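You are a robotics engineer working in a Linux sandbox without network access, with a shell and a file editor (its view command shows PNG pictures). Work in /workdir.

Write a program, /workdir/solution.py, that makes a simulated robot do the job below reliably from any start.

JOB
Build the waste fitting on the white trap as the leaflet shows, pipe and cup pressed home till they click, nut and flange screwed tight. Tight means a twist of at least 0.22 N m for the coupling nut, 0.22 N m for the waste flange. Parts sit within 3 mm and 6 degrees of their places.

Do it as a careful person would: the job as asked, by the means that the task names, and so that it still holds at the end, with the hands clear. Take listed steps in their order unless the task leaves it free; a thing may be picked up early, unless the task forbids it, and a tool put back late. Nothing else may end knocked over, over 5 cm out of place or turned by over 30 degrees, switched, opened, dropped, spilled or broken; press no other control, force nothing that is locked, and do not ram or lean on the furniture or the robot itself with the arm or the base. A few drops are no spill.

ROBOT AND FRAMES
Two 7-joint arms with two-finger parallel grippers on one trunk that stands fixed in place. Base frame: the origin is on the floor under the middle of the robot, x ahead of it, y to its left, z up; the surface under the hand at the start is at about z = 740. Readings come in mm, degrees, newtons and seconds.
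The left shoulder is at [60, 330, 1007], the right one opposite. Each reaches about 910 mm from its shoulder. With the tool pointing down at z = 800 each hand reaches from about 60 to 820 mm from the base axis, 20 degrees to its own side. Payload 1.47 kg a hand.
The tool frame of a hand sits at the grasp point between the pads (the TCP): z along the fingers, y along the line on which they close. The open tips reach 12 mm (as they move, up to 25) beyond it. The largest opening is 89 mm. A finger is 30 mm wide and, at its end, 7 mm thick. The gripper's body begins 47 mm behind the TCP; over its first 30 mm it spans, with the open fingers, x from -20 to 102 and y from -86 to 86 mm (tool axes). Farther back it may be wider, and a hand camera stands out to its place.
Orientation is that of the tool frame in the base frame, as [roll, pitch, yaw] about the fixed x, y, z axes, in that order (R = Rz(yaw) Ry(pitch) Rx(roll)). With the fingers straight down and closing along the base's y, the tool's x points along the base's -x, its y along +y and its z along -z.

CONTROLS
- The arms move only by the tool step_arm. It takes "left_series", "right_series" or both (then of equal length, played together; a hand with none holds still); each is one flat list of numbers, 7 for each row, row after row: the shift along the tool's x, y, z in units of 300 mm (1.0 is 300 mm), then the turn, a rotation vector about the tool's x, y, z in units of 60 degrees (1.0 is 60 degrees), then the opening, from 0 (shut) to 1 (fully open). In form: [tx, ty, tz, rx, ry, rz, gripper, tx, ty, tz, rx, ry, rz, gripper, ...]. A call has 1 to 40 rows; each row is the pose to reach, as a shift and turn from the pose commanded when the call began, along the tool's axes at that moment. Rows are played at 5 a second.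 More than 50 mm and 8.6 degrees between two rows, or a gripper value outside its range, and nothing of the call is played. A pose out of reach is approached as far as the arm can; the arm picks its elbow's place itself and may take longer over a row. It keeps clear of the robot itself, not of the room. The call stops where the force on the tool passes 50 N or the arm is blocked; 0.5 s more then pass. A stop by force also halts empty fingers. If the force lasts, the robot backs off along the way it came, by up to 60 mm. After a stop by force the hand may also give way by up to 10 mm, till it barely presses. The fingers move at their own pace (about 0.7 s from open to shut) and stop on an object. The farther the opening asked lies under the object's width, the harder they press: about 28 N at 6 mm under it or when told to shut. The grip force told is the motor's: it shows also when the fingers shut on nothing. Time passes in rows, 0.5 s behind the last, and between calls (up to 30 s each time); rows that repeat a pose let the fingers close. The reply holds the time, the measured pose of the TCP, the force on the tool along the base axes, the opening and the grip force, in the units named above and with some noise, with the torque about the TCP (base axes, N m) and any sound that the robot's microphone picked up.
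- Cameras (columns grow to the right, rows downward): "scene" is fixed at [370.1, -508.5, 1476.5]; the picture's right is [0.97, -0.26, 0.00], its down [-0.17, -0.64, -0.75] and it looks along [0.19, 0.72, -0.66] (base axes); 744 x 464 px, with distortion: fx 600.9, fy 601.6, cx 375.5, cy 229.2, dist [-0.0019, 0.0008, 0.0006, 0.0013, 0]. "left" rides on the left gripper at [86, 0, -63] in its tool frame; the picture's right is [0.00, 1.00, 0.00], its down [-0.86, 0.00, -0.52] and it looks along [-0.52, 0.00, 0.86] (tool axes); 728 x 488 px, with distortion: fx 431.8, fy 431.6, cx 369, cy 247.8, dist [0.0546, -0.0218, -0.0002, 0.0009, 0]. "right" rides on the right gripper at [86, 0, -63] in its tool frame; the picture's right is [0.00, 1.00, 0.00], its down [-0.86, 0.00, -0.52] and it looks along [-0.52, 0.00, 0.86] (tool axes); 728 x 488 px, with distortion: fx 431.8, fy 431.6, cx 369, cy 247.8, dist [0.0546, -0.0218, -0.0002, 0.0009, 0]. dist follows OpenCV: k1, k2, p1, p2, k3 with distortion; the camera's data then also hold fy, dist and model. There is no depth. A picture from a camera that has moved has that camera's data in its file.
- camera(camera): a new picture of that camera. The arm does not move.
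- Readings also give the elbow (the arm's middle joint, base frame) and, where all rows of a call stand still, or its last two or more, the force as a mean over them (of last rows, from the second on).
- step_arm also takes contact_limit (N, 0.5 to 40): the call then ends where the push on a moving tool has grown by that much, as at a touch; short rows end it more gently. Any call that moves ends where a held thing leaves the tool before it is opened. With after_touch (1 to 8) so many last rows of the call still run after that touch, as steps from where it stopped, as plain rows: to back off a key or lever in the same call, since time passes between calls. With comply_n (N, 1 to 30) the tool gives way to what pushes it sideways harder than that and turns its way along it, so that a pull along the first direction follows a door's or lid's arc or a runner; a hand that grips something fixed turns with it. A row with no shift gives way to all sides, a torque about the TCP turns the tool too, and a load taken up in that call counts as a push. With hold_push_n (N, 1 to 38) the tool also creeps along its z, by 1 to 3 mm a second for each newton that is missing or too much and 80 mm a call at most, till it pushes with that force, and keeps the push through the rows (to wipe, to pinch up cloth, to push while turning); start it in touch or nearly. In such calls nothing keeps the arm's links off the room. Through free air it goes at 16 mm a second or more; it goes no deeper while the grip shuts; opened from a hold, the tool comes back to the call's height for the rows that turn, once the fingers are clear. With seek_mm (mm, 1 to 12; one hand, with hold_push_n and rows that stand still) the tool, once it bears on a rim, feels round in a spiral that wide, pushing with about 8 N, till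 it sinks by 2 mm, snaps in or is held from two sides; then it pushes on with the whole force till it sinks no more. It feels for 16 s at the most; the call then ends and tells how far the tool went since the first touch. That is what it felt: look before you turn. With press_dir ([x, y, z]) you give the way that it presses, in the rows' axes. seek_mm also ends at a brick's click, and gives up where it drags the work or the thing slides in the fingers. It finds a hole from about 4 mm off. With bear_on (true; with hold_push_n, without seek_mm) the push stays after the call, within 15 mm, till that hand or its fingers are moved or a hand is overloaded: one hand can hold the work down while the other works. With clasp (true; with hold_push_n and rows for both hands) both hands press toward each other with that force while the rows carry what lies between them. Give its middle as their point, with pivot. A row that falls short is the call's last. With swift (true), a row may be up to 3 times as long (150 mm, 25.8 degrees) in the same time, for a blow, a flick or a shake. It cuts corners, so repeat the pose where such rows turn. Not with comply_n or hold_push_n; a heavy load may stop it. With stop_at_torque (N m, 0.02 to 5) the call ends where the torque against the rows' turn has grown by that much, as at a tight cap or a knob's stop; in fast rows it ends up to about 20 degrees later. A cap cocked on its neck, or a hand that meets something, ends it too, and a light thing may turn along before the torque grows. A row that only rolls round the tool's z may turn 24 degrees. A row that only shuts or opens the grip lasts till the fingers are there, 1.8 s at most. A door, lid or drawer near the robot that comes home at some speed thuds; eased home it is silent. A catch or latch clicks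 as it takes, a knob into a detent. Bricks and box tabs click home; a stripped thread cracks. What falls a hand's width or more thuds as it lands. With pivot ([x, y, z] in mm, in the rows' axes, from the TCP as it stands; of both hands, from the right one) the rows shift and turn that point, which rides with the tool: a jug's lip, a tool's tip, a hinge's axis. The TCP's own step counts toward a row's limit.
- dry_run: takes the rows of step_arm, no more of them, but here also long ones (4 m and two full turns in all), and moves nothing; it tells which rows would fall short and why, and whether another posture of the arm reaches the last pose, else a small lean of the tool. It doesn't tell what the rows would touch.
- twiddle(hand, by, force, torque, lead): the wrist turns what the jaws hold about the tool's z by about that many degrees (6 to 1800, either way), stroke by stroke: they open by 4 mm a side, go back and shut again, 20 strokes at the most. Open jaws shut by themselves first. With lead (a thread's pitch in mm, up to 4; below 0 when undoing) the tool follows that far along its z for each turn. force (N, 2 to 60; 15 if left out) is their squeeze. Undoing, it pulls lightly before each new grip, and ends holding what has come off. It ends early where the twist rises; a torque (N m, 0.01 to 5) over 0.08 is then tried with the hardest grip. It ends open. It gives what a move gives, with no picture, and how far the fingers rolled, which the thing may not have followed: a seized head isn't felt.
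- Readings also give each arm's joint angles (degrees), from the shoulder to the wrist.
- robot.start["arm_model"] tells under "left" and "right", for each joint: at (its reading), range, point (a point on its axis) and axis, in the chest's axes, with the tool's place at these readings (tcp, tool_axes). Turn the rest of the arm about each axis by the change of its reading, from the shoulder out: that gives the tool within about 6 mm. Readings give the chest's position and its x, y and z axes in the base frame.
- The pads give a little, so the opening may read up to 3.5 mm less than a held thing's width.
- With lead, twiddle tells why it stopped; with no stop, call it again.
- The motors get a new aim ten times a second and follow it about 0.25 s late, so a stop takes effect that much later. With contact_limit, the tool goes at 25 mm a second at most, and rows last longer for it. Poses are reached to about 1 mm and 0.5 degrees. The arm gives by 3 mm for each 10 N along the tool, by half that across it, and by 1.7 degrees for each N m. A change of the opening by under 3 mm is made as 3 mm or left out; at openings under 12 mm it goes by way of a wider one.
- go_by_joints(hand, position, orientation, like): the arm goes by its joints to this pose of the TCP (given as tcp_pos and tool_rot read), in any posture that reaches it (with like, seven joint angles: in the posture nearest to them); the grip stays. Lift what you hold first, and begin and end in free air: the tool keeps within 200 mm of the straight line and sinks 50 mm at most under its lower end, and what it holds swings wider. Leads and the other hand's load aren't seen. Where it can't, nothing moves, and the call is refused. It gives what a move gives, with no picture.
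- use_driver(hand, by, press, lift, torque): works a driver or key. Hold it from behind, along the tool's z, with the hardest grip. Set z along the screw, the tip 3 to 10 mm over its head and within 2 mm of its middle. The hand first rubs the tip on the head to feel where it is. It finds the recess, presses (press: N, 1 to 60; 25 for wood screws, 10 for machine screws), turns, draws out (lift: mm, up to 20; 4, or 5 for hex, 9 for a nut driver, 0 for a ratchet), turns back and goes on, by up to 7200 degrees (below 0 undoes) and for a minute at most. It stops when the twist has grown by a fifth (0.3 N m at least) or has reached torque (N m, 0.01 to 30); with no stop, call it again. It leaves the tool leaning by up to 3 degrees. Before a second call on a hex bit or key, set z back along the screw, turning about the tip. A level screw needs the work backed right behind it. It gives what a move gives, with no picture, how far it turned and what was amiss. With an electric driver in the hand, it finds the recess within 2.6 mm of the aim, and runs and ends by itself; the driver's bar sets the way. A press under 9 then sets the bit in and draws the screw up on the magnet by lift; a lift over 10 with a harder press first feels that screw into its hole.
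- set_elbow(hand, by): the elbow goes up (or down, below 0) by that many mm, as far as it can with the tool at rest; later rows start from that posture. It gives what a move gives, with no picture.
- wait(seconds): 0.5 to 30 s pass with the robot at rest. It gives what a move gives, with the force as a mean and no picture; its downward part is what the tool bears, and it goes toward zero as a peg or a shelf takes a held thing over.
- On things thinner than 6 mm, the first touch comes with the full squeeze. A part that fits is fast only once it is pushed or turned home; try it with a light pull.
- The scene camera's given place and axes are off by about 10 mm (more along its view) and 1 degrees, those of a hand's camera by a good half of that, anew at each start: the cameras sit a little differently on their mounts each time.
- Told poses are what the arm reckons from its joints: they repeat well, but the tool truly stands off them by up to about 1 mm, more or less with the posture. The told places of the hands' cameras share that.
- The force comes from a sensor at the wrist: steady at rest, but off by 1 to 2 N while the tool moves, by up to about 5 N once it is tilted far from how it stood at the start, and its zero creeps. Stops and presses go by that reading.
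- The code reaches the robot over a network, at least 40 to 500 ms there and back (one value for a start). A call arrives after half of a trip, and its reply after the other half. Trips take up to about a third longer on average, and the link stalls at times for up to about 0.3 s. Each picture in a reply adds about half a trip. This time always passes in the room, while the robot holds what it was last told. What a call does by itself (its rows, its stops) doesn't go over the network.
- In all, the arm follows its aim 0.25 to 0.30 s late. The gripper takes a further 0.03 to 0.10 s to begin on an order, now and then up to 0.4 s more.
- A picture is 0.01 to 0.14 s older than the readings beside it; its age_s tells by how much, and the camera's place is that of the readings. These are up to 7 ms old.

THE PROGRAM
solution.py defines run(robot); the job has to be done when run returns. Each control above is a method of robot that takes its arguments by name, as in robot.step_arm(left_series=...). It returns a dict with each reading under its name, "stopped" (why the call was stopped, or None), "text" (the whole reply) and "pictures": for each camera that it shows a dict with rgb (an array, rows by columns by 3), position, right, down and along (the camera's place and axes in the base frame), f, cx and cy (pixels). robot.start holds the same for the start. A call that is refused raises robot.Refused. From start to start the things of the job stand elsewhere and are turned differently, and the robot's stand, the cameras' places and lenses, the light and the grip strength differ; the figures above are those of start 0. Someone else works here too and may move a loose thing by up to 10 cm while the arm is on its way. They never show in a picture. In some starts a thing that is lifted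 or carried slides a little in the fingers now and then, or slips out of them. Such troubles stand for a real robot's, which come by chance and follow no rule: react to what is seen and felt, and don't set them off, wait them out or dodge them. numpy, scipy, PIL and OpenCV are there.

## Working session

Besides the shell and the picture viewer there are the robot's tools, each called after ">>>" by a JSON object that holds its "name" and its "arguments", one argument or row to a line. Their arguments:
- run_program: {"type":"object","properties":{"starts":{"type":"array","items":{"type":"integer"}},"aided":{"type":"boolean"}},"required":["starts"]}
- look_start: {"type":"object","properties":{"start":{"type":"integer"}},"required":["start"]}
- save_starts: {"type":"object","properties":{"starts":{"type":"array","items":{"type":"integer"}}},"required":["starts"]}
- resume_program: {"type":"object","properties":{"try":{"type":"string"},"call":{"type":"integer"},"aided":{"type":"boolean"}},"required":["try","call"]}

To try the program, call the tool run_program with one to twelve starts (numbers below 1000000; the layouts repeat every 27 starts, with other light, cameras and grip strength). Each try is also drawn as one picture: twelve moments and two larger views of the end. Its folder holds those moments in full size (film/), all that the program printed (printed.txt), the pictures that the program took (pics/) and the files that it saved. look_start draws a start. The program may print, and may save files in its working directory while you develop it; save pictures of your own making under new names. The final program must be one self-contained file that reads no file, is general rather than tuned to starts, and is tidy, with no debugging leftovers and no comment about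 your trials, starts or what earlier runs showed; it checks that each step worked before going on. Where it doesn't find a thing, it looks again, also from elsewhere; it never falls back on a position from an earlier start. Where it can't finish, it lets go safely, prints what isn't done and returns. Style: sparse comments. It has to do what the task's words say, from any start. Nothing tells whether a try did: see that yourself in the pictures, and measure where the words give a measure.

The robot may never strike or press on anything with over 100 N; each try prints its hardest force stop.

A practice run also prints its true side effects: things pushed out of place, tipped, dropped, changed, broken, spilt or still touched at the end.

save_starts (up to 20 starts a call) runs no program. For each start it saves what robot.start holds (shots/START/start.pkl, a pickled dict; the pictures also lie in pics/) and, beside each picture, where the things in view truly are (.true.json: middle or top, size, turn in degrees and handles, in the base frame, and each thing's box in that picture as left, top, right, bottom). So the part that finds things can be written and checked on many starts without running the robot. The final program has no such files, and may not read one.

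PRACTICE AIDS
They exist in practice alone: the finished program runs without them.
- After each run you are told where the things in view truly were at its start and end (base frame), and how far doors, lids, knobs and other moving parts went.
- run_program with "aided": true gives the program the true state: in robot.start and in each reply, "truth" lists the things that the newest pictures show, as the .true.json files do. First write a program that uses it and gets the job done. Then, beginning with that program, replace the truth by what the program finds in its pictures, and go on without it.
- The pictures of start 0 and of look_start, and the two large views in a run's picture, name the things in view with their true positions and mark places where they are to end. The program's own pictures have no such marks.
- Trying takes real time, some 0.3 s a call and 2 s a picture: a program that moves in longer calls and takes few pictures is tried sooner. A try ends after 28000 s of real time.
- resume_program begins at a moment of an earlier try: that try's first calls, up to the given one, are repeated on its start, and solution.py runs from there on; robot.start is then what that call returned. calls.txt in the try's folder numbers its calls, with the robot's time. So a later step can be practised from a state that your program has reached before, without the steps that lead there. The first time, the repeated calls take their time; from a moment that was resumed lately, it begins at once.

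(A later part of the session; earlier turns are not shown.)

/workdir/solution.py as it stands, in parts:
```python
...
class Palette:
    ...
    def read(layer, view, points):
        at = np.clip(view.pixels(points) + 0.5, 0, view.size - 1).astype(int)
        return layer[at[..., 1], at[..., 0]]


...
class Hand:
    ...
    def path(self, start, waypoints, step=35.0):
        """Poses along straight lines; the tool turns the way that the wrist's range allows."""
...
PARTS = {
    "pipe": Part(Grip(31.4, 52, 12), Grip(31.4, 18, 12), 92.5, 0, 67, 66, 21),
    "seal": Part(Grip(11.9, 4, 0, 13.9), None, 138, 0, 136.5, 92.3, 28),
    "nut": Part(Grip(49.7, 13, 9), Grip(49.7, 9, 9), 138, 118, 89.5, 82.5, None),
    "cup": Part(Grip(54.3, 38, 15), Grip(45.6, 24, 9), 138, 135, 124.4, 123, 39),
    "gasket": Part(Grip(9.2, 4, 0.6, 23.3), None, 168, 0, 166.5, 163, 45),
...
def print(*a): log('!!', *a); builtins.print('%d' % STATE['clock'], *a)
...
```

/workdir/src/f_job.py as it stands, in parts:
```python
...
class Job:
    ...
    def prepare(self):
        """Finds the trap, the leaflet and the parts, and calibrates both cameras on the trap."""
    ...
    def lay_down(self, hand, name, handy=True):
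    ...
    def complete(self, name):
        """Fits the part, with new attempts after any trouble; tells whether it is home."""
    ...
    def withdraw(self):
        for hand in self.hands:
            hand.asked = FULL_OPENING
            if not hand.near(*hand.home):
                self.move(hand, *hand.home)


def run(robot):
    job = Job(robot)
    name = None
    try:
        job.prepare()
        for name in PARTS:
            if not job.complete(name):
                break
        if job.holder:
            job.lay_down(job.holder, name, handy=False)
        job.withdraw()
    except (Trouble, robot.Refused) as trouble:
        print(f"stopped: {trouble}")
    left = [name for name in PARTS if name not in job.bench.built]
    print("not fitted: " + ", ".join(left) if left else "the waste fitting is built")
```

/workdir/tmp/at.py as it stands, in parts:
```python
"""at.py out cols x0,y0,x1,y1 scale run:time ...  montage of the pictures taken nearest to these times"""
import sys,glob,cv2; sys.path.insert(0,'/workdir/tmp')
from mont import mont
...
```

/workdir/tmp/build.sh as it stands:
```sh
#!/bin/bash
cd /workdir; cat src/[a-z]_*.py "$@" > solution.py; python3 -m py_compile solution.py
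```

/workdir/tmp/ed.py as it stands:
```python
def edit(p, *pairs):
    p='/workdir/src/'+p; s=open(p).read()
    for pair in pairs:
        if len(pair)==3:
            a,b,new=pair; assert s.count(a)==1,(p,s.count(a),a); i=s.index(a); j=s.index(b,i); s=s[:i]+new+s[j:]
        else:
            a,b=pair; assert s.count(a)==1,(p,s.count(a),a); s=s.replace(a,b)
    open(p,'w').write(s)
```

>>> {"name": "run_program", "arguments": {
  "starts": [113,114,115,116,117,118,119,120,121,122,123,124],
  "aided": true
}}

```text
start 113: the program ran to its end; ended at 819 s after 354 calls; force stops 0; side effects: none; picture: runs/063_start113/film.png
truly, at the start (base frame, mm): pipe seal middle [529.0, 21.0, 744.0], turned -159.0 degrees; waste gasket middle [589.0, -108.0, 744.0], turned -75.0 degrees; basin plug middle [693.0, -213.0, 755.0], turned 36.0 degrees; tail pipe middle [539.0, 245.0, 756.0], turned 52.0 degrees; coupling nut middle [747.0, 205.0, 751.0], turned -152.0 degrees; waste cup middle [666.0, 229.0, 762.0], turned -79.0 degrees; waste flange middle [499.0, 105.0, 754.0], turned 140.0 degrees
truly, at the end (base frame, mm): waste gasket middle [650.0, 50.0, 908.0], turned -55.0 degrees; basin plug middle [649.0, 50.0, 916.0], turned 53.0 degrees; tail pipe middle [650.0, 50.0, 842.0], turned 135.0 degrees; coupling nut middle [650.0, 50.0, 833.0], turned 178.0 degrees; waste cup middle [650.0, 50.0, 886.0], turned -91.0 degrees; waste flange middle [650.0, 50.0, 906.0], turned 115.0 degrees
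194 seal: it is no longer where it was
819 the waste fitting is built

start 114: the program ran to its end; ended at 929 s after 389 calls; force stops 0; side effects: none; picture: runs/063_start114/film.png
truly, at the start (base frame, mm): pipe seal middle [716.0, -51.0, 744.0], turned 52.0 degrees; waste gasket middle [575.0, -80.0, 744.0], turned -101.0 degrees; basin plug middle [451.0, -112.0, 755.0], turned -9.0 degrees; tail pipe middle [713.0, 179.0, 756.0], turned 156.0 degrees; coupling nut middle [604.0, 192.0, 751.0], turned 103.0 degrees; waste cup middle [443.0, 58.0, 762.0], turned 125.0 degrees; waste flange middle [583.0, -224.0, 754.0], turned -5.0 degrees
truly, at the end (base frame, mm): waste gasket middle [601.0, 50.0, 908.0], turned -90.0 degrees; basin plug middle [600.0, 50.0, 916.0], turned 1.0 degrees; tail pipe middle [600.0, 50.0, 842.0], turned -104.0 degrees; coupling nut middle [600.0, 50.0, 833.0], turned 85.0 degrees; waste cup middle [600.0, 50.0, 886.0], turned 110.0 degrees; waste flange middle [600.0, 50.0, 906.0], turned 2.0 degrees
221 seal: it is no longer where it was
928 the waste fitting is built

start 115: the program ran to its end; ended at 691 s after 351 calls; force stops 0; side effects: none; picture: runs/063_start115/film.png
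truly, at the start (base frame, mm): pipe seal middle [538.0, -33.0, 744.0], turned 121.0 degrees; waste gasket middle [443.0, 113.0, 744.0], turned 151.0 degrees; basin plug middle [552.0, -147.0, 755.0], turned -155.0 degrees; tail pipe middle [526.0, 138.0, 756.0], turned 55.0 degrees; coupling nut middle [499.0, 380.0, 751.0], turned 77.0 degrees; waste cup middle [529.0, -239.0, 762.0], turned 150.0 degrees; waste flange middle [680.0, -66.0, 754.0], turned -9.0 degrees
truly, at the end (base frame, mm): waste gasket middle [600.0, 100.0, 908.0], turned 162.0 degrees; basin plug middle [600.0, 100.0, 916.0], turned -140.0 degrees; tail pipe middle [600.0, 100.0, 842.0], turned -105.0 degrees; coupling nut middle [600.0, 100.0, 833.0], turned 44.0 degrees; waste cup middle [600.0, 100.0, 886.0], turned 171.0 degrees; waste flange middle [600.0, 100.0, 906.0], turned -24.0 degrees
517 flange: it is no longer where it was
691 the waste fitting is built

start 116: the program ran to its end; ended at 738 s after 374 calls; force stops 0; side effects: none; picture: runs/063_start116/film.png
truly, at the start (base frame, mm): pipe seal middle [680.0, -42.0, 744.0], turned -177.0 degrees; waste gasket middle [401.0, -64.0, 744.0], turned 22.0 degrees; basin plug middle [478.0, 103.0, 755.0], turned 108.0 degrees; tail pipe middle [668.0, 343.0, 756.0], turned 76.0 degrees; coupling nut middle [572.0, 280.0, 751.0], turned 167.0 degrees; waste cup middle [368.0, 38.0, 762.0], turned -33.0 degrees; waste flange middle [795.0, -257.0, 754.0], turned -97.0 degrees
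truly, at the end (base frame, mm): waste gasket middle [601.0, 50.0, 908.0], turned 43.0 degrees; basin plug middle [600.0, 49.0, 916.0], turned 97.0 degrees; tail pipe middle [600.0, 50.0, 842.0], turned -105.0 degrees; coupling nut middle [600.0, 50.0, 833.0], turned 134.0 degrees; waste cup middle [600.0, 50.0, 886.0], turned -15.0 degrees; waste flange middle [600.0, 50.0, 906.0], turned -78.0 degrees
737 the waste fitting is built

start 117: the program ran to its end; ended at 741 s after 398 calls; force stops 0; side effects: none; picture: runs/063_start117/film.png
truly, at the start (base frame, mm): pipe seal middle [565.0, 356.0, 744.0], turned 87.0 degrees; waste gasket middle [700.0, -106.0, 744.0], turned -52.0 degrees; basin plug middle [490.0, 125.0, 755.0], turned 58.0 degrees; tail pipe middle [720.0, 298.0, 756.0], turned -120.0 degrees; coupling nut middle [688.0, 451.0, 751.0], turned 95.0 degrees; waste cup middle [728.0, -8.0, 762.0], turned -27.0 degrees; waste flange middle [609.0, -40.0, 754.0], turned 107.0 degrees
truly, at the end (base frame, mm): waste gasket middle [601.0, 150.0, 908.0], turned -57.0 degrees; basin plug middle [599.0, 150.0, 916.0], turned 85.0 degrees; tail pipe middle [600.0, 150.0, 842.0], turned 46.0 degrees; coupling nut middle [600.0, 150.0, 833.0], turned 55.0 degrees; waste cup middle [600.0, 150.0, 886.0], turned -10.0 degrees; waste flange middle [600.0, 150.0, 906.0], turned 119.0 degrees
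741 the waste fitting is built

start 118: the program ran to its end; ended at 777 s after 364 calls; force stops 0; side effects: none; picture: runs/063_start118/film.png
truly, at the start (base frame, mm): pipe seal middle [613.0, 443.0, 744.0], turned 115.0 degrees; waste gasket middle [623.0, -76.0, 744.0], turned -166.0 degrees; basin plug middle [725.0, -64.0, 755.0], turned 31.0 degrees; tail pipe middle [541.0, 328.0, 756.0], turned 62.0 degrees; coupling nut middle [688.0, 320.0, 751.0], turned -110.0 degrees; waste cup middle [519.0, 218.0, 762.0], turned 122.0 degrees; waste flange middle [663.0, -201.0, 754.0], turned 2.0 degrees
truly, at the end (base frame, mm): waste gasket middle [601.0, 100.0, 908.0], turned -141.0 degrees; basin plug middle [600.0, 100.0, 916.0], turned 60.0 degrees; tail pipe middle [600.0, 100.0, 842.0], turned -105.0 degrees; coupling nut middle [600.0, 100.0, 833.0], turned -132.0 degrees; waste cup middle [600.0, 100.0, 886.0], turned 120.0 degrees; waste flange middle [600.0, 100.0, 906.0], turned 6.0 degrees
579 flange: it slipped out of the fingers
776 the waste fitting is built

start 119: the program ran to its end; ended at 725 s after 351 calls; force stops 0; side effects: none; picture: runs/063_start119/film.png
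truly, at the start (base frame, mm): pipe seal middle [523.0, 154.0, 744.0], turned 135.0 degrees; waste gasket middle [475.0, -94.0, 744.0], turned 36.0 degrees; basin plug middle [624.0, -327.0, 755.0], turned -119.0 degrees; tail pipe middle [469.0, 24.0, 756.0], turned -129.0 degrees; coupling nut middle [560.0, 249.0, 751.0], turned -132.0 degrees; waste cup middle [664.0, 74.0, 762.0], turned 165.0 degrees; waste flange middle [706.0, -259.0, 754.0], turned -68.0 degrees
truly, at the end (base frame, mm): waste gasket middle [600.0, -51.0, 908.0], turned 48.0 degrees; basin plug middle [600.0, -51.0, 916.0], turned -95.0 degrees; tail pipe middle [600.0, -50.0, 842.0], turned -143.0 degrees; coupling nut middle [600.0, -50.0, 833.0], turned -160.0 degrees; waste cup middle [600.0, -50.0, 886.0], turned 164.0 degrees; waste flange middle [600.0, -50.0, 906.0], turned -79.0 degrees
99 pipe: it is no longer where it was
725 the waste fitting is built

start 120: the program ran to its end; ended at 730 s after 370 calls; force stops 0; side effects: none; picture: runs/063_start120/film.png
truly, at the start (base frame, mm): pipe seal middle [685.0, 281.0, 744.0], turned 79.0 degrees; waste gasket middle [561.0, -95.0, 744.0], turned 105.0 degrees; basin plug middle [643.0, -42.0, 755.0], turned -70.0 degrees; tail pipe middle [538.0, 141.0, 756.0], turned 142.0 degrees; coupling nut middle [754.0, 262.0, 751.0], turned -166.0 degrees; waste cup middle [555.0, 251.0, 762.0], turned 152.0 degrees; waste flange middle [442.0, -75.0, 754.0], turned -75.0 degrees
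truly, at the end (base frame, mm): waste gasket middle [650.0, 100.0, 908.0], turned 131.0 degrees; basin plug middle [650.0, 99.0, 916.0], turned -71.0 degrees; tail pipe middle [650.0, 100.0, 842.0], turned 129.0 degrees; coupling nut middle [650.0, 100.0, 833.0], turned 135.0 degrees; waste cup middle [650.0, 100.0, 886.0], turned 143.0 degrees; waste flange middle [650.0, 100.0, 906.0], turned -58.0 degrees
443 gasket: it slipped out of the fingers
665 plug: it slipped out of the fingers
729 the waste fitting is built

start 121: the program ran to its end; ended at 712 s after 342 calls; force stops 0; side effects: none; picture: runs/063_start121/film.png
truly, at the start (base frame, mm): pipe seal middle [455.0, 342.0, 744.0], turned 70.0 degrees; waste gasket middle [519.0, -9.0, 744.0], turned -168.0 degrees; basin plug middle [577.0, -182.0, 755.0], turned 87.0 degrees; tail pipe middle [757.0, 410.0, 756.0], turned -56.0 degrees; coupling nut middle [677.0, 300.0, 751.0], turned -116.0 degrees; waste cup middle [563.0, 245.0, 762.0], turned 139.0 degrees; waste flange middle [672.0, -42.0, 754.0], turned 155.0 degrees
truly, at the end (base frame, mm): waste gasket middle [601.0, 100.0, 908.0], turned -154.0 degrees; basin plug middle [600.0, 100.0, 916.0], turned 118.0 degrees; tail pipe middle [600.0, 100.0, 842.0], turned -159.0 degrees; coupling nut middle [600.0, 100.0, 833.0], turned -132.0 degrees; waste cup middle [600.0, 100.0, 886.0], turned 125.0 degrees; waste flange middle [600.0, 100.0, 906.0], turned 146.0 degrees
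99 pipe: it is no longer where it was
711 the waste fitting is built

start 122: the program ran to its end; ended at 899 s after 429 calls; force stops 0; side effects: none; picture: runs/063_start122/film.png
truly, at the start (base frame, mm): pipe seal middle [496.0, 194.0, 744.0], turned 169.0 degrees; waste gasket middle [693.0, 47.0, 744.0], turned 70.0 degrees; basin plug middle [751.0, -102.0, 755.0], turned -120.0 degrees; tail pipe middle [416.0, 197.0, 756.0], turned -91.0 degrees; coupling nut middle [482.0, 81.0, 751.0], turned 17.0 degrees; waste cup middle [638.0, -98.0, 762.0], turned -113.0 degrees; waste flange middle [587.0, -215.0, 754.0], turned -28.0 degrees
truly, at the end (base frame, mm): waste gasket middle [600.0, 149.0, 908.0], turned 77.0 degrees; basin plug middle [600.0, 150.0, 916.0], turned -91.0 degrees; tail pipe middle [600.0, 150.0, 842.0], turned 153.0 degrees; coupling nut middle [600.0, 150.0, 833.0], turned 16.0 degrees; waste cup middle [600.0, 150.0, 886.0], turned -103.0 degrees; waste flange middle [600.0, 150.0, 906.0], turned -109.0 degrees
195 seal: it slipped out of the fingers
600 flange: it slipped out of the fingers
899 the waste fitting is built

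start 123: the program ran to its end; ended at 873 s after 374 calls; force stops 0; side effects: none; picture: runs/063_start123/film.png
truly, at the start (base frame, mm): pipe seal middle [552.0, -9.0, 744.0], turned -93.0 degrees; waste gasket middle [634.0, -167.0, 744.0], turned 172.0 degrees; basin plug middle [673.0, -285.0, 755.0], turned 38.0 degrees; tail pipe middle [747.0, 221.0, 756.0], turned -139.0 degrees; coupling nut middle [550.0, -82.0, 751.0], turned -116.0 degrees; waste cup middle [684.0, 138.0, 762.0], turned -172.0 degrees; waste flange middle [439.0, -32.0, 754.0], turned -65.0 degrees
truly, at the end (base frame, mm): waste gasket middle [650.0, 0.0, 908.0], turned 158.0 degrees; basin plug middle [650.0, 0.0, 916.0], turned 68.0 degrees; tail pipe middle [650.0, 0.0, 842.0], turned 76.0 degrees; coupling nut middle [650.0, 0.0, 833.0], turned -96.0 degrees; waste cup middle [650.0, 0.0, 886.0], turned 171.0 degrees; waste flange middle [650.0, 0.0, 906.0], turned -50.0 degrees
872 the waste fitting is built

start 124: the program ran to its end; ended at 642 s after 332 calls; force stops 0; side effects: none; picture: runs/063_start124/film.png
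truly, at the start (base frame, mm): pipe seal middle [547.0, 158.0, 744.0], turned 41.0 degrees; waste gasket middle [449.0, 133.0, 744.0], turned 42.0 degrees; basin plug middle [644.0, -276.0, 755.0], turned 136.0 degrees; tail pipe middle [359.0, 85.0, 756.0], turned 4.0 degrees; coupling nut middle [557.0, 263.0, 751.0], turned 122.0 degrees; waste cup middle [593.0, -173.0, 762.0], turned 167.0 degrees; waste flange middle [499.0, -25.0, 754.0], turned 41.0 degrees
truly, at the end (base frame, mm): waste gasket middle [600.0, 49.0, 908.0], turned 52.0 degrees; basin plug middle [600.0, 50.0, 916.0], turned 167.0 degrees; tail pipe middle [600.0, 50.0, 842.0], turned -60.0 degrees; coupling nut middle [600.0, 50.0, 833.0], turned 110.0 degrees; waste cup middle [600.0, 50.0, 886.0], turned 178.0 degrees; waste flange middle [600.0, 50.0, 906.0], turned 57.0 degrees
641 the waste fitting is built
```

```bash
cd /workdir; cp -r src tmp/src_063; python tmp/summ.py 063; cat runs/063_start124/log.txt | cut -c1-170
```

```text
063_start113 pi 20N 64.6 se 13N 93.0 nu N 81.7 cu 20N 123.5 ga 13N 163.6 fl 6N 151.8 pl 6N 160.1
063_start114 pi 20N 64.8 se 13N 91.0 nu N 81.8 cu 28N 123.5 ga 13N 163.5 fl 6N 151.9 pl 6N 160.3
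      116 pipe lay
063_start115 pi 28N 65.0 se 13N 91.4 nu N 81.9 cu 20N 123.8 ga 13N 163.7 fl N 152.1 pl N 159.6
063_start116 pi 20N 64.2 se 19N 92.6 nu N 80.9 cu 28N 123.4 ga 13N 163.0 fl N 151.7 pl 6N 159.1
      103 pipe lay
063_start117 pi 28N 64.5 se 13N 92.5 nu N 81.4 cu 20N 123.6 ga 13N 163.3 fl N 152.1 pl 6N 159.8
      96 pipe lay
      492 gasket lay
063_start118 pi 20N 64.1 se 13N 92.6 nu N 81.8 cu 28N 123.5 ga 13N 163.6 fl N 151.5 pl N 159.4
063_start119 pi 20N 63.7 se 16N 91.6 nu N 81.0 cu 28N 123.2 ga 13N 163.4 fl 6N 151.6 pl 6N 159.8
      705 plug load [ 0.1 -0.1  0.5] turn 0.7 [0.46, 0.46] w 39.7 err [-0.3  0.7 -0.6] tilt 1/0
      715 plug load [ 0.3  0.1 -0.2] turn 1.0 [0.42, 0.44] w 39.7 err [-0.2  0.  -0.7] tilt 1/0
063_start120 pi 28N 64.1 se 13N 90.1 nu N 81.6 cu 28N 123.5 ga 13N 163.4 fl 6N 151.2 pl N 159.3
063_start121 pi 20N 64.2 se 13N 91.4 nu N 82.1 cu 20N 123.4 ga 13N 162.9 fl N 151.8 pl N 158.8
063_start122 pi 28N 65.0 se 19N 94.1 nu N 81.8 cu 28N 123.9 ga 13N 163.4 fl 6N 152.2 pl N 159.3
      673 flange lay
063_start123 pi 35N 64.4 se 13N 92.2 nu N 81.0 cu 35N 123.6 ga 13N 163.7 fl N 151.7 pl N 160.5
063_start124 pi 20N 64.8 se 16N 93.7 nu N 82.2 cu 20N 123.7 ga 13N 164.1 fl N 152.0 pl N 159.9
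  45 calib left [ 3.8  4.2  7.9 -0.3 -0.6 -0.2] [599.6  50.5 739.6]
  61   repose [  5.  16.  31. 117. -18.  25.  13.]
  67 calib right [-1.1 -3.1 -3.  -0.3  0.7 -0. ] [600.1  48.5 739.6]
  67 loose seal(547,157) gasket(448,132) flange(498,-25) nut(555,263) pipe(357,84,t90 b-59) cup(592,-171) plug(642,-277)
  67 state pipe after call 36
  67 == pipe
  67 take right [370.9  62.9 768.5] [121.  45.   0.] effort 188
  91   shut w 31.6 low corner 1.4 [-0.9 -0.2 -0.1]
  93   load [-0.2  0.1  0.7] turn 0.8 [0.82, 0.82] w 31.6 err [ 1.  -1.4  0.1] tilt 91/90
  95   repose [  -2.    6.   38.  121.   49.   61. -113.]
 105   load [-0.3  0.1 -0.1] turn 0.5 [0.78, 0.78] w 31.6 err [ 0.2 -1.4  0.6] tilt 0/1
 107   load [ 0.5 -0.3 -0. ] turn 0.1 [0.78, 0.78] w 31.6 err [ 0.4 -1.4  0.4] tilt 0/1
 115   push 6  tips [ -1.9   2.6 113.6] w 31.6 [-0.5 -0.1 -0.2]
 117   load [-0.6  0.5  0.1] turn 0.2 [0.8, 0.8] w 31.6 err [ 0.8 -1.6 -0.2] tilt 1/1
 117   let go r [607.2  35.8 868.4] [-58. -46.   1.] w31.6 F[-0.5 -0.1  0.1] [ 0.1 -0.3 68.2]
 125   stack [ 0.3  0.2 67.7] 0.75 err [ 0.2 -1.4  0.3] tilt 0/0
 129   gauge 21 -> 20.7 asked 21.0
 135   push 12  tips [  0.6   0.5 138.9] w 20.7 [-1.3 -0.3 12.4]
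 138   >> ['heard: snap']
 138   push 20  tips [ -0.1  -0.2 137.6] w 21.1 [-0.6 -1.  18.8]
 144   stack [ 0.2 -0.2 64.8] 0.72 err [-0.  -2.  -1.6] tilt 1/0
 144 state seal after call 81
 144 == seal
 144 take left [550.9 170.5 768.5] [-15.  -0.   0.] effort 8
 151   repose [ 34. -34. -39. 131. -21.  77.   5.]
 164   touch True low corner 0.5 [-1.   0.  -0.3]
 168   shut w 12.1 low corner 4.7 [-0.6  0.4 -0.4]
 169   load [-0.5 -0.2 -0. ] turn 0.5 [0.81, 0.82] w 12.1 err [-0.2  0.5 -0.1] tilt 0/0
 172   load [ 0.2 -0.1 -0.3] turn 0.3 [0.82, 0.83] w 12.1 err [-0.2  0.7 -0.3] tilt 0/1
 175   load [ 0.1 -0.1 -0.1] turn 0.0 [0.81, 0.81] w 12.1 err [-0.5  0.3 -0.1] tilt 0/1
 179   let go l [607.   62.2 905.6] [-33.   0.  -0.] w12.1 F[-0.2 -0.2 -0.8] [  0.1   0.4 137.3]
 181   push 9  tips [  8.2  10.9 139.1] w 12.1 [ 0.6 -0.2  7.9]
 185   push 2.5  tips [  8.1  10.8 138.6] w 14.8 [-1.8  0.8  3.1]
 195   stack [  0.4  -0.2 134.7] 0.88 err [-0.   0.3  0.4] tilt 1/1
 200   gauge 28 -> 27.7 asked 28.0
 205   push 13  tips [  0.6  -0.2 141.4] w 27.7 [-0.5  0.7 10.1]
 207   push 13  tips [  0.6  -0.3 140.6] w 28.1 [-1.6  1.3 12.5]
 208   push 16  tips [  0.8  -0.6 138.3] w 28.1 [-2.5  1.6 14.9]
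 215   gauge 33.8 -> 33.5 asked 33.8
 221   push 16  tips [  0.6  -1.2 136.7] w 34.3 [-1.5  1.1 12.4]
 223   push 16  tips [  0.6  -1.1 132.6] w 34.3 [-1.1  1.  12.5]
 229   gauge 32.7 -> 32.4 asked 32.7
 231   push 16  tips [ -0.   -0.5 126.4] w 33.1 [-1.   1.  11.7]
 233   push 16  tips [ -0.3   0.1 118.6] w 33.1 [-0.6  0.3 12.2]
 235   push 16  tips [ -0.5  -0.1 110.2] w 33.1 [-0.9  0.5 12.4]
 237   push 16  tips [ -0.2   0.1 105.2] w 33.1 [-1.2  0.  12. ]
 238   push 16  tips [ -0.3  -0.2 101. ] w 33.1 [ 0.2  0.2 11.8]
 240   push 16  tips [ -0.1  -0.3 100.1] w 33.5 [-1.6  1.2 15.7]
 246   stack [ 0.7 -0.4 93.7] 0.76 err [0.3 0.1 1.4] tilt 1/0
 246 state nut after call 156
 246 == nut
 246 take left [555.7 263.5 766.2] [-15.  -0.   0.] effort 9
 258   shut w 49.1 low corner 3.6 [-0.6  0.7 -0.2]
 260   load [ 0.1 -0.  -0.5] turn 0.3 [0.66, 0.67] w 49.1 err [-0.3  0.7  0.3] tilt 0/0
 263   load [ 0.   0.  -0.4] turn 0.1 [0.69, 0.7] w 49.1 err [-0.5  0.7 -0. ] tilt 0/0
 266   load [-0.   0.1  0.1] turn 0.0 [0.69, 0.69] w 49.1 err [-0.3  1.   0.7] tilt 0/0
 278   let go l [600.   50.4 855.9] [-25.   0.   0.] w49.1 F[-0.5  0.6 -0.4] [ 0.2  0.  90.5]
 282   stack [-0.   0.1 89.8] 0.72 err [-0.3  0.5  0.4] tilt 1/0
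 361   >> ['fingers rolled: 1080.0', 'strokes: 8', 'stopped: the twist at the wrist rose to the torque asked for']
 366   stack [ 0.   0.  82.2] 0.79 err [-0.3  0.5 -0.1] tilt 0/0
 366 state cup after call 188
 366 == cup
 366 take right [ 592.8 -172.   784.5] [15. -0.  0.] effort 0
 384   shut w 53.8 low corner 22.5 [-0.3  0.3  0.4]
 385   load [ 0.6  0.3 -1.1] turn 0.3 [0.76, 0.76] w 53.8 err [ 0.2 -2.   0.7] tilt 0/0
 388   load [ 0.1 -0.2  0.7] turn 0.1 [0.75, 0.75] w 53.8 err [ 0.8 -1.4  0.7] tilt 0/0
 392   load [ 0.1 -0.1 -0.4] turn 0.0 [0.75, 0.75] w 53.8 err [ 1.  -1.1  0.5] tilt 0/0
 397   let go r [600.   48.5 908.8] [28.  0.  0.] w53.8 F[0.3 0.1 1.2] [  0.4   0.1 125.2]
 401   stack [ -0.1   0.1 124.9] 0.86 err [ 0.  -1.4  0.1] tilt 0/0
 406   gauge 39 -> 38.6 asked 39.0
 412   push 12  tips [  0.9   1.  168.8] w 39.4 [-0.2  0.  11.9]
 415   >> ['heard: snap']
 415   push 20  tips [  1.   -0.3 167.6] w 36.7 [ 1.1  0.  19.1]
 417   >> ['stopped in row 5 (right hand): the held thing left the tool']
 421   stack [  0.3   0.  123.7] 0.86 err [ 0.4 -1.5 -0.1] tilt 0/0
 421 state gasket after call 227
 421 == gasket
 421 take left [437.1 112.5 767.9] [-30.  -0.   0.] effort 10
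 438   touch True low corner 0.5 [-1.2  0.6  0.1]
 441   shut w 9.4 low corner 3.8 [-1.1  0.7 -0.2]
 443   load [-0.7 -0.2 -0.9] turn 0.7 [0.66, 0.66] w 9.4 err [-0.2  1.1  0.1] tilt 1/0
 446   load [-0.1  0.   0.6] turn 0.2 [0.64, 0.64] w 9.4 err [-0.4  1.1 -0.5] tilt 1/1
 451   load [-0.2 -0.   0.2] turn 0.1 [0.66, 0.66] w 9.4 err [ 0.   1.  -0.2] tilt 1/1
 457   let go l [590.7  28.4 934.3] [-22.   1.   0.] w9.4 F[-0.3  0.4  0. ] [ -0.4  -0.1 166.6]
 460   push 9  tips [ -7.7 -22.3 168.5] w 9.4 [-1.6  1.3  8.7]
 463   push 2.5  tips [ -7.6 -22.5 168.5] w 12.5 [-1.4  1.   2.6]
 474   stack [  0.3  -0.7 166. ] 0.77 err [-0.2  0.8  0.1] tilt 1/1
 478   gauge 45 -> 44.9 asked 45.0
 483   push 13  tips [  0.8  -0.4 172.6] w 46.0 [-2.9  1.8 12.5]
 485   push 13  tips [  0.7  -0.4 172.6] w 46.0 [-0.7  0.6 12.9]
 490   stack [  0.4  -0.6 164.1] 0.86 err [0.  0.9 0.2] tilt 0/0
 490 state flange after call 278
 490 == flange
 490 take right [498.9 -25.8 771.7] [ 0. -0.  0.] effort 9
 507   shut w 58.5 low corner 11.0 [-0.6  0.2  0.3]
 508   load [ 0.2  0.1 -0.7] turn 0.3 [0.68, 0.69] w 58.5 err [ 0.3 -1.3 -0.2] tilt 0/0
 511   load [-0.1  0.1  0.1] turn 0.1 [0.68, 0.68] w 58.5 err [ 0.3 -1.6 -0.2] tilt 0/0
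 514   load [0.1 0.1 0.1] turn 0.0 [0.7, 0.7] w 58.5 err [ 0.4 -1.1 -0. ] tilt 0/0
 519   let go r [600.5  48.8 930.1] [30. -0.  0.] w58.5 F[-0.2 -0.5  0.4] [  0.4  -0.1 158.5]
 524   stack [  0.1   0.1 158. ] 0.88 err [ 0.2 -1.4 -0.4] tilt 0/0
 602   >> ['fingers rolled: 1079.0', 'strokes: 8', 'stopped: the twist at the wrist rose to the torque asked for']
 606   stack [  0.2  -0.2 152. ] 0.87 err [ 0.4 -1.7 -0.4] tilt 0/0
 606 state plug after call 308
 606 == plug
 606 take right [ 642.4 -277.6  778.5] [ 0. -0.  0.] effort 1
 620   shut w 39.8 low corner 15.0 [-0.3  0.3  0.5]
 621   load [-0.5  0.4 -0. ] turn 1.0 [0.71, 0.59] w 39.8 err [-0.9 -1.6 -0.8] tilt 1/0
 626   load [0.2 0.  0.2] turn 0.1 [0.65, 0.64] w 39.8 err [ 0.1 -1.5 -1.1] tilt 0/1
 627   load [ 0.3 -0.1  0.3] turn 0.3 [0.67, 0.67] w 39.8 err [ 0.4 -2.4 -0.6] tilt 0/1
 633   let go r [599.3  48.5 943.7] [31.  1. -0.] w39.8 F[-0.6 -0.3  1.7] [ -0.    0.  164.5]
 637   stack [ -0.2  -0.2 159.9] 0.9 err [ 0.1 -1.6 -1. ] tilt 1/0
 641 !! the waste fitting is built
```

>>> {"name": "run_program", "arguments": {
  "starts": [125,126,127,128,129,130,131,132,133,134,135,136],
  "aided": true
}}

```text
start 125: the program ran to its end; ended at 738 s after 382 calls; force stops 0; side effects: none; picture: runs/064_start125/film.png
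truly, at the start (base frame, mm): pipe seal middle [485.0, 70.0, 744.0], turned 94.0 degrees; waste gasket middle [391.0, -205.0, 744.0], turned -110.0 degrees; basin plug middle [761.0, -301.0, 755.0], turned -52.0 degrees; tail pipe middle [476.0, 226.0, 756.0], turned 159.0 degrees; coupling nut middle [526.0, -122.0, 751.0], turned -108.0 degrees; waste cup middle [669.0, 214.0, 762.0], turned -155.0 degrees; waste flange middle [624.0, -138.0, 754.0], turned 152.0 degrees
truly, at the end (base frame, mm): waste gasket middle [601.0, 50.0, 908.0], turned -95.0 degrees; basin plug middle [600.0, 50.0, 916.0], turned -13.0 degrees; tail pipe middle [600.0, 50.0, 842.0], turned -61.0 degrees; coupling nut middle [600.0, 50.0, 833.0], turned -117.0 degrees; waste cup middle [600.0, 50.0, 886.0], turned -162.0 degrees; waste flange middle [600.0, 50.0, 906.0], turned -164.0 degrees
490 flange: it slipped out of the fingers
527 flange: it slipped out of the fingers
737 the waste fitting is built

start 126: the program ran to its end; ended at 678 s after 354 calls; force stops 0; side effects: none; picture: runs/064_start126/film.png
truly, at the start (base frame, mm): pipe seal middle [598.0, 298.0, 744.0], turned 71.0 degrees; waste gasket middle [660.0, -408.0, 744.0], turned 47.0 degrees; basin plug middle [597.0, -229.0, 755.0], turned -52.0 degrees; tail pipe middle [604.0, 168.0, 756.0], turned 29.0 degrees; coupling nut middle [490.0, -35.0, 751.0], turned -56.0 degrees; waste cup middle [444.0, 99.0, 762.0], turned -32.0 degrees; waste flange middle [709.0, -200.0, 754.0], turned 117.0 degrees
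truly, at the end (base frame, mm): waste gasket middle [601.0, 0.0, 908.0], turned 97.0 degrees; basin plug middle [600.0, 0.0, 916.0], turned -31.0 degrees; tail pipe middle [600.0, 0.0, 842.0], turned -120.0 degrees; coupling nut middle [600.0, 0.0, 833.0], turned -54.0 degrees; waste cup middle [600.0, 0.0, 886.0], turned -36.0 degrees; waste flange middle [600.0, 0.0, 906.0], turned 126.0 degrees
677 the waste fitting is built

start 127: the program ran to its end; ended at 674 s after 349 calls; force stops 0; side effects: none; picture: runs/064_start127/film.png
truly, at the start (base frame, mm): pipe seal middle [699.0, 278.0, 744.0], turned -10.0 degrees; waste gasket middle [647.0, -377.0, 744.0], turned -159.0 degrees; basin plug middle [720.0, -181.0, 755.0], turned 150.0 degrees; tail pipe middle [519.0, 152.0, 756.0], turned 142.0 degrees; coupling nut middle [695.0, 168.0, 751.0], turned -79.0 degrees; waste cup middle [552.0, -354.0, 762.0], turned -71.0 degrees; waste flange middle [409.0, -101.0, 754.0], turned 89.0 degrees
truly, at the end (base frame, mm): pipe seal middle [650.0, 0.0, 836.0], turned -27.0 degrees; waste gasket middle [650.0, 0.0, 908.0], turned -99.0 degrees; basin plug middle [650.0, -1.0, 916.0], turned 164.0 degrees; tail pipe middle [650.0, 0.0, 842.0], turned -134.0 degrees; coupling nut middle [650.0, 0.0, 833.0], turned -94.0 degrees; waste cup middle [650.0, 0.0, 886.0], turned -40.0 degrees; waste flange middle [650.0, 0.0, 906.0], turned 70.0 degrees
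674 the waste fitting is built

start 128: the program ran to its end; ended at 683 s after 349 calls; force stops 0; side effects: none; picture: runs/064_start128/film.png
truly, at the start (base frame, mm): pipe seal middle [589.0, 211.0, 744.0], turned -100.0 degrees; waste gasket middle [640.0, -144.0, 744.0], turned 56.0 degrees; basin plug middle [508.0, -13.0, 755.0], turned -4.0 degrees; tail pipe middle [470.0, 90.0, 756.0], turned 143.0 degrees; coupling nut middle [604.0, 343.0, 751.0], turned 110.0 degrees; waste cup middle [660.0, 135.0, 762.0], turned -164.0 degrees; waste flange middle [697.0, -242.0, 754.0], turned 139.0 degrees
truly, at the end (base frame, mm): waste gasket middle [651.0, 0.0, 908.0], turned 44.0 degrees; basin plug middle [650.0, 0.0, 916.0], turned -1.0 degrees; tail pipe middle [650.0, 0.0, 842.0], turned -75.0 degrees; coupling nut middle [650.0, 0.0, 833.0], turned 85.0 degrees; waste cup middle [650.0, 0.0, 886.0], turned 177.0 degrees; waste flange middle [650.0, 0.0, 906.0], turned 146.0 degrees
683 the waste fitting is built

start 129: the program ran to its end; ended at 697 s after 384 calls; force stops 0; side effects: none; picture: runs/064_start129/film.png
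truly, at the start (base frame, mm): pipe seal middle [697.0, 284.0, 744.0], turned 131.0 degrees; waste gasket middle [384.0, -55.0, 744.0], turned -158.0 degrees; basin plug middle [622.0, -216.0, 755.0], turned -82.0 degrees; tail pipe middle [478.0, 4.0, 756.0], turned 144.0 degrees; coupling nut middle [655.0, 182.0, 751.0], turned -22.0 degrees; waste cup middle [620.0, -345.0, 762.0], turned 100.0 degrees; waste flange middle [683.0, -92.0, 754.0], turned 33.0 degrees
truly, at the end (base frame, mm): pipe seal middle [601.0, 50.0, 836.0], turned 109.0 degrees; waste gasket middle [600.0, 50.0, 908.0], turned -166.0 degrees; tail pipe middle [600.0, 50.0, 842.0], turned -90.0 degrees; coupling nut middle [600.0, 50.0, 833.0], turned -39.0 degrees
83 pipe: it is no longer where it was
696 the waste fitting is built

start 130: the program ran to its end; ended at 812 s after 381 calls; force stops 0; side effects: none; picture: runs/064_start130/film.png
truly, at the start (base frame, mm): pipe seal middle [521.0, 217.0, 744.0], turned -40.0 degrees; waste gasket middle [561.0, -128.0, 744.0], turned 139.0 degrees; basin plug middle [325.0, -78.0, 755.0], turned -51.0 degrees; tail pipe middle [626.0, 370.0, 756.0], turned -85.0 degrees; coupling nut middle [632.0, 256.0, 751.0], turned -31.0 degrees; waste cup middle [683.0, -66.0, 762.0], turned -13.0 degrees; waste flange middle [442.0, 4.0, 754.0], turned 123.0 degrees
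truly, at the end (base frame, mm): waste gasket middle [600.0, 50.0, 908.0], turned 143.0 degrees; basin plug middle [600.0, 50.0, 916.0], turned -19.0 degrees; tail pipe middle [600.0, 50.0, 842.0], turned -105.0 degrees; coupling nut middle [600.0, 50.0, 833.0], turned -63.0 degrees; waste cup middle [600.0, 50.0, 886.0], turned -7.0 degrees; waste flange middle [600.0, 50.0, 906.0], turned 120.0 degrees
573 flange: it is no longer where it was
733 plug: it slipped out of the fingers
812 the waste fitting is built

start 131: the program ran to its end; ended at 767 s after 420 calls; force stops 0; side effects: none; picture: runs/064_start131/film.png
truly, at the start (base frame, mm): pipe seal middle [670.0, 300.0, 744.0], turned 153.0 degrees; waste gasket middle [484.0, 88.0, 744.0], turned 118.0 degrees; basin plug middle [562.0, -224.0, 755.0], turned -30.0 degrees; tail pipe middle [701.0, 157.0, 756.0], turned -134.0 degrees; coupling nut middle [495.0, -62.0, 751.0], turned -112.0 degrees; waste cup middle [647.0, -93.0, 762.0], turned 159.0 degrees; waste flange middle [659.0, -277.0, 754.0], turned -10.0 degrees
truly, at the end (base frame, mm): basin plug middle [600.0, 50.0, 916.0], turned 172.0 degrees
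667 plug: it slipped out of the fingers
767 the waste fitting is built

start 132: the program ran to its end; ended at 833 s after 453 calls; force stops 0; side effects: none; picture: runs/064_start132/film.png
truly, at the start (base frame, mm): pipe seal middle [675.0, 182.0, 744.0], turned 95.0 degrees; waste gasket middle [701.0, -331.0, 744.0], turned 115.0 degrees; basin plug middle [576.0, -122.0, 755.0], turned 42.0 degrees; tail pipe middle [593.0, 195.0, 756.0], turned 30.0 degrees; coupling nut middle [477.0, 74.0, 751.0], turned 125.0 degrees; waste cup middle [694.0, -154.0, 762.0], turned 10.0 degrees; waste flange middle [477.0, -249.0, 754.0], turned 56.0 degrees
truly, at the end (base frame, mm): waste gasket middle [600.0, 50.0, 908.0], turned 149.0 degrees; basin plug middle [599.0, 50.0, 916.0], turned 56.0 degrees; tail pipe middle [600.0, 50.0, 842.0], turned -103.0 degrees; coupling nut middle [600.0, 50.0, 833.0], turned 110.0 degrees; waste cup middle [600.0, 50.0, 886.0], turned 43.0 degrees; waste flange middle [600.0, 50.0, 906.0], turned 60.0 degrees
107 pipe: it slipped out of the fingers
214 seal: it slipped out of the fingers
531 gasket: it slipped out of the fingers
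762 plug: it slipped out of the fingers
832 the waste fitting is built

start 133: the program ran to its end; ended at 698 s after 349 calls; force stops 0; side effects: none; picture: runs/064_start133/film.png
truly, at the start (base frame, mm): pipe seal middle [496.0, 209.0, 744.0], turned 177.0 degrees; waste gasket middle [644.0, -143.0, 744.0], turned 104.0 degrees; basin plug middle [726.0, -129.0, 755.0], turned -41.0 degrees; tail pipe middle [507.0, 57.0, 756.0], turned -57.0 degrees; coupling nut middle [767.0, 51.0, 751.0], turned 113.0 degrees; waste cup middle [686.0, 309.0, 762.0], turned 167.0 degrees; waste flange middle [611.0, -242.0, 754.0], turned 125.0 degrees
truly, at the end (base frame, mm): waste gasket middle [650.0, 100.0, 908.0], turned 93.0 degrees; tail pipe middle [650.0, 100.0, 842.0], turned -75.0 degrees; coupling nut middle [650.0, 100.0, 833.0], turned 126.0 degrees; waste cup middle [650.0, 100.0, 886.0], turned 145.0 degrees; waste flange middle [650.0, 100.0, 906.0], turned 133.0 degrees
697 the waste fitting is built

start 134: the program ran to its end; ended at 940 s after 485 calls; force stops 0; side effects: none; picture: runs/064_start134/film.png
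truly, at the start (base frame, mm): pipe seal middle [801.0, 234.0, 744.0], turned -97.0 degrees; waste gasket middle [640.0, 189.0, 744.0], turned 169.0 degrees; basin plug middle [722.0, -92.0, 755.0], turned 14.0 degrees; tail pipe middle [727.0, 100.0, 756.0], turned -43.0 degrees; coupling nut middle [463.0, -12.0, 751.0], turned -135.0 degrees; waste cup middle [531.0, -310.0, 762.0], turned 139.0 degrees; waste flange middle [672.0, -196.0, 754.0], turned -118.0 degrees
truly, at the end (base frame, mm): waste gasket middle [600.0, 50.0, 908.0], turned 166.0 degrees; tail pipe middle [600.0, 50.0, 842.0], turned -105.0 degrees; coupling nut middle [600.0, 50.0, 833.0], turned -115.0 degrees; waste cup middle [600.0, 50.0, 886.0], turned 174.0 degrees; waste flange middle [600.0, 50.0, 906.0], turned -97.0 degrees
222 seal: it sticks to the finger
245 seal: it sticks to the finger
602 gasket: it is no longer where it was
718 flange: it slipped out of the fingers
939 the waste fitting is built

start 135: the program ran to its end; ended at 655 s after 352 calls; force stops 0; side effects: none; picture: runs/064_start135/film.png
truly, at the start (base frame, mm): pipe seal middle [405.0, 234.0, 744.0], turned -121.0 degrees; waste gasket middle [699.0, -19.0, 744.0], turned 45.0 degrees; basin plug middle [619.0, -109.0, 755.0], turned -152.0 degrees; tail pipe middle [612.0, 256.0, 756.0], turned 157.0 degrees; coupling nut middle [715.0, 392.0, 751.0], turned -138.0 degrees; waste cup middle [523.0, -57.0, 762.0], turned 139.0 degrees; waste flange middle [496.0, 97.0, 754.0], turned -131.0 degrees
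truly, at the end (base frame, mm): waste gasket middle [600.0, 100.0, 908.0], turned 102.0 degrees; basin plug middle [601.0, 100.0, 916.0], turned -132.0 degrees; tail pipe middle [600.0, 100.0, 842.0], turned -33.0 degrees; coupling nut middle [600.0, 100.0, 833.0], turned -165.0 degrees; waste cup middle [600.0, 100.0, 886.0], turned 160.0 degrees; waste flange middle [600.0, 100.0, 906.0], turned -121.0 degrees
94 pipe: it is no longer where it was
654 the waste fitting is built

start 136: the program ran to its end; ended at 856 s after 372 calls; force stops 0; side effects: none; picture: runs/064_start136/film.png
truly, at the start (base frame, mm): pipe seal middle [470.0, 196.0, 744.0], turned -40.0 degrees; waste gasket middle [766.0, 97.0, 744.0], turned 134.0 degrees; basin plug middle [656.0, -135.0, 755.0], turned -79.0 degrees; tail pipe middle [711.0, 269.0, 756.0], turned 3.0 degrees; coupling nut middle [573.0, -83.0, 751.0], turned -146.0 degrees; waste cup middle [482.0, 90.0, 762.0], turned 125.0 degrees; waste flange middle [642.0, -266.0, 754.0], turned -38.0 degrees
truly, at the end (base frame, mm): waste gasket middle [651.0, 50.0, 908.0], turned -144.0 degrees; basin plug middle [649.0, 50.0, 916.0], turned -65.0 degrees; tail pipe middle [650.0, 50.0, 842.0], turned -118.0 degrees; coupling nut middle [650.0, 50.0, 833.0], turned -108.0 degrees; waste cup middle [650.0, 50.0, 886.0], turned 130.0 degrees; waste flange middle [650.0, 50.0, 906.0], turned -28.0 degrees
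334 nut: it slipped out of the fingers
856 the waste fitting is built
```

```bash
cd /workdir; python tmp/summ.py 064; sed -n '/== seal/,/== nut/p' runs/064_start134/log.txt | cut -c1-170
```

```text
064_start125 pi 28N 63.8 se 13N 92.0 nu N 80.9 cu 20N 123.2 ga 13N 163.6 fl N 151.2 pl 6N 159.0
064_start126 pi 28N 64.1 se 19N 91.5 nu N 80.6 cu 20N 123.1 ga 13N 163.2 fl N 152.0 pl 6N 160.4
064_start127 pi 28N 63.9 se 19N 90.2 nu N 81.3 cu 20N 123.5 ga 13N 163.4 fl N 152.0 pl 6N 159.4
064_start128 pi 28N 64.0 se 19N 92.2 nu N 81.6 cu 28N 123.2 ga 16N 163.0 fl N 151.3 pl 6N 159.5
064_start129 pi 20N 64.4 se 16N 91.6 nu N 81.9 cu 20N 123.5 ga 16N 163.4 fl N 152.1 pl 6N 160.8
      154 pipe ['the right tool went since the first touch: [-1.0, -1.5, 0.2]', 'stopped in row 8 (right hand): it sank and bears again, or is held from two sid
      154 pipe seek
064_start130 pi 28N 64.9 se 13N 93.5 nu N 82.1 cu 35N 123.2 ga 13N 163.4 fl N 151.8 pl 6N 159.1
064_start131 pi 28N 64.5 se 19N 93.5 nu N 80.5 cu 28N 123.5 ga 13N 163.1 fl 6N 151.4 pl 6N 160.4
      99 pipe lay
064_start132 pi 28N 64.8 se 19N 93.1 nu N 81.7 cu 20N 123.6 ga 13N 163.8 fl N 152.0 pl 6N 159.3
      102 pipe lay
064_start133 pi 20N 64.6 se 16N 91.9 nu N 82.7 cu 28N 123.7 ga 28N 163.8 fl 6N 152.3 pl 6N 159.1
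064_start134 pi 28N 64.7 se 19N 92.4 nu N 82.2 cu 28N 124.0 ga 13N 163.3 fl N 151.9 pl N 159.2
      225 seal load [ 0.1 -0.3 -0.8] turn 1.3 [0.41, 0.46] w 12.4 err [ 0.3 -0.7  2. ] tilt 1/8
      229 seal load [-0.2  0.3  0.2] turn 1.0 [0.43, 0.43] w 12.4 err [ 0.5 -0.5  2. ] tilt 1/8
      247 seal lay
064_start135 pi 35N 63.6 se 16N 92.5 nu N 81.5 cu 20N 123.2 ga 13N 164.1 fl N 151.6 pl N 160.1
064_start136 pi 28N 65.0 se 16N 92.3 nu N 81.4 cu 20N 123.8 ga 13N 163.4 fl 6N 151.4 pl 6N 159.7
 170 == seal
 170 take left [796.5 248.7 767.7] [0. 9. 0.] effort 57
 183   touch True low corner 0.4 [ 0.1 -0.2  0.6]
 189   shut w 11.9 low corner 0.9 [-0.2 -0.4  0.2]
 191   load [-0.5 -0.2 -0.4] turn 0.7 [0.79, 0.8] w 11.9 err [ 0.3 -0.2  0.7] tilt 1/1
 195   load [-0.5  0.   0.3] turn 0.2 [0.71, 0.72] w 11.6 err [-0.1  0.5  0.2] tilt 0/1
 200   load [-0.2 -0.1 -0.1] turn 0.1 [0.72, 0.73] w 11.6 err [0.  0.  0.3] tilt 0/1
 208   let go l [605.5  63.  905.7] [-33.  10.   0.] w11.6 F[0.4 0.1 0.5] [  0.6   0.3 138. ]
 211   push 9  tips [  8.9  11.1 140.5] w 11.6 [ 0.3 -0.1  8.5]
 214   push 2.5  tips [  9.2  11.3 140.8] w 14.9 [-0.4  0.9  2.7]
 222 !! seal: it sticks to the finger
 223 == seal
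 225   load [ 0.1 -0.3 -0.8] turn 1.3 [0.41, 0.46] w 12.4 err [ 0.3 -0.7  2. ] tilt 1/8
 229   load [-0.2  0.3  0.2] turn 1.0 [0.43, 0.43] w 12.4 err [ 0.5 -0.5  2. ] tilt 1/8
 232   let go l [603.1  64.  905.7] [-30.  11.  -0.] w12.4 F[ 0.  -0.1  0.7] [ -0.1  -0.2 138.8]
 234   push 9  tips [  7.3  11.6 140.8] w 12.4 [0.1 0.  8.4]
 238   push 2.5  tips [  7.1  11.6 140.9] w 15.1 [ 0.  -0.2  2.7]
 245 !! seal: it sticks to the finger
 247 lay down
 258   let go l [466.   93.2 769.5] [-40.   9.  -0.] w11.9 F[ 0.2  0.2 -0.3] [-140.1   30.2    1.9]
 261   push 9  tips [-129.4   40.4    2.7] w 11.6 [ 1.3 -0.3  7. ]
 265   push 2.5  tips [-129.2   40.2    2.8] w 14.9 [ 0.7 -0.4  2.3]
 272   shut w 0.0 low corner 24.8 [ 0.  -0.1 -0.2]
 276 loose seal(457,78) nut(463,-12) gasket(638,189) cup(531,-310) plug(722,-92) flange(672,-196)
 276 == seal
 276 take right [467.5  68.5 769.2] [45. -0.  0.] effort 8
 297   touch True low corner 0.1 [ 0.6 -0.1 -0.1]
 302   shut w 11.6 low corner 4.2 [ 0.3  0.1 -0.2]
 304   load [-0.4  0.2 -0.1] turn 0.5 [0.79, 0.79] w 11.6 err [-0.4 -0.4  0.7] tilt 0/0
 307   load [ 0.2 -0.2 -0.6] turn 0.2 [0.8, 0.81] w 11.6 err [-0.3 -0.2  0.6] tilt 0/1
 309   load [-0.   0.1  0.4] turn 0.0 [0.81, 0.81] w 11.6 err [-0.4 -0.7  1.2] tilt 0/0
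 313   let go r [608.3  38.  906.3] [32.  0. -0.] w11.6 F[ 1.1  0.1 -0.3] [  0.4  -0.1 137. ]
 315   push 9  tips [  8.2 -11.3 140. ] w 11.1 [-0.2 -1.3  9.4]
 319   push 2.5  tips [  8.8 -12.4 139.7] w 14.9 [1.4 0.2 2.7]
 331   stack [  0.5  -0.  136.1] 0.87 err [ 0.1 -0.3  0.6] tilt 1/1
 344   gauge 28 -> 27.5 asked 28.1
 354   push 13  tips [  0.3   1.  140.3] w 27.5 [-1.4 -1.   9.8]
 360   gauge 33.8 -> 33.5 asked 33.8
 367   push 13  tips [  0.   -0.1 137.3] w 34.0 [1.  0.  8.8]
 369   push 13  tips [ -0.    0.4 136.1] w 34.3 [-0.1 -1.  11.8]
 370   push 13  tips [ -0.1   0.5 135.9] w 34.3 [ 0.8  0.1 12.7]
 372   push 16  tips [ -0.3  -0.  134.8] w 35.1 [-0.3 -0.5 14.9]
 373   push 16  tips [ -0.2  -0.2 134.5] w 35.1 [ 1.2  0.8 14.9]
 375   push 19  tips [ -0.3   0.3 133.3] w 35.6 [ 0.  -0.2 18.1]
 379   >> ['stopped in row 1 (right hand): the held thing left the tool']
 382   gauge 32.7 -> 32.7 asked 32.7
 384   push 19  tips [ -0.1  -0.7 116.6] w 33.2 [-0.4 -0.2 11. ]
 387   push 19  tips [ -1.4  -1.6 103.8] w 33.2 [1.4 0.4 8.7]
 388   push 19  tips [-1.3 -1.5 99.9] w 33.5 [-1.1 -0.8 16.2]
 390   push 19  tips [ -1.2  -1.6 100. ] w 34.0 [-0.8 -0.3 18.2]
 391   >> ['stopped in row 4 (right hand): the held thing left the tool']
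 396   stack [-0.4 -0.3 92.4] 0.81 err [ 1.  -0.6  0.9] tilt 1/0
 396 state nut after call 239
 396 == nut
```

```bash
cd /workdir/tmp && cat > /tmp/e7.py <<'EOF'
import sys; sys.path.insert(0,'/workdir/tmp')
from ed import edit
p='/workdir/src/f_job.py'; s=open(p).read(); i=s.index('\n\ndef run(robot):')
s=s[:i]+'''
    def finish(self, name):
        """Lays down what is still held and takes the hands away."""
        for _ in range(3):
            try:
                if self.holder:
                    self.lay_down(self.holder, name, handy=False)
                return self.withdraw()
            except (Trouble, self.robot.Refused) as trouble:
                print(f"letting go: {trouble}")


def run(robot):
    job, left = Job(robot), list(PARTS)
    try:
        job.prepare()
        while left and job.complete(left[0]):
            left.pop(0)
    except (Trouble, robot.Refused) as trouble:
        print(f"stopped: {trouble}")
    job.finish(next(iter(left), None))
    print("not fitted: " + ", ".join(left) if left else "the waste fitting is built")
'''
open(p,'w').write(s)
EOF
python /tmp/e7.py; cd ..; tmp/build.sh; awk 'length>120{print FILENAME": "FNR}' solution.py; python -m pyflakes solution.py 2>&1 | head; python - <<'EOF'
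import ast,re
s=open('/workdir/solution.py').read(); t=ast.parse(s)
names=[n.name for n in ast.walk(t) if isinstance(n,(ast.FunctionDef,ast.ClassDef))]+[x.id for n in t.body if isinstance(n,ast.Assign) for tg in n.targets for x in ast.walk(tg) if isinstance(x,ast.Name)]
for n in names:
    if len(re.findall(r'\b%s\b'%n,s))<2: print('unused',n)
for f in ast.walk(t):
    if isinstance(f,ast.FunctionDef):
        st={x.id for x in ast.walk(f) if isinstance(x,ast.Name) and isinstance(x.ctx,ast.Store)}|{a.arg for a in f.args.args}
        ld={x.id for x in ast.walk(f) if isinstance(x,ast.Name) and isinstance(x.ctx,ast.Load)}
        if st-ld-{'_','self'}: print(f.name,st-ld-{'_','self'})
print(len(s.splitlines()))
EOF
grep -n "#" solution.py | grep -v -- "-----"
```

```text
python3.13: No module named pyflakes
unused run
1610
911:# grip, stem: how the part is taken, and how when it stands on its head.
912:# meets, enters, rests, home: its foot's height over the table where it meets the stack, where it is past every
913:# rim, where it is let go, and when it is seated. press: the opening at which the finger tips bear on its top.
966:                place[2] -= 15 * abs(axes[2, 0])  # both corners of a leaning finger have to be inside the ring
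1255:                if name != "plug":  # fastening puts the other parts to the test
1309:        # A ring jams on the finger inside it; twisting to and fro as the jaws open frees it.
1427:            # What has entered and binds is pushed on; lifting it would pull the stack apart.
```

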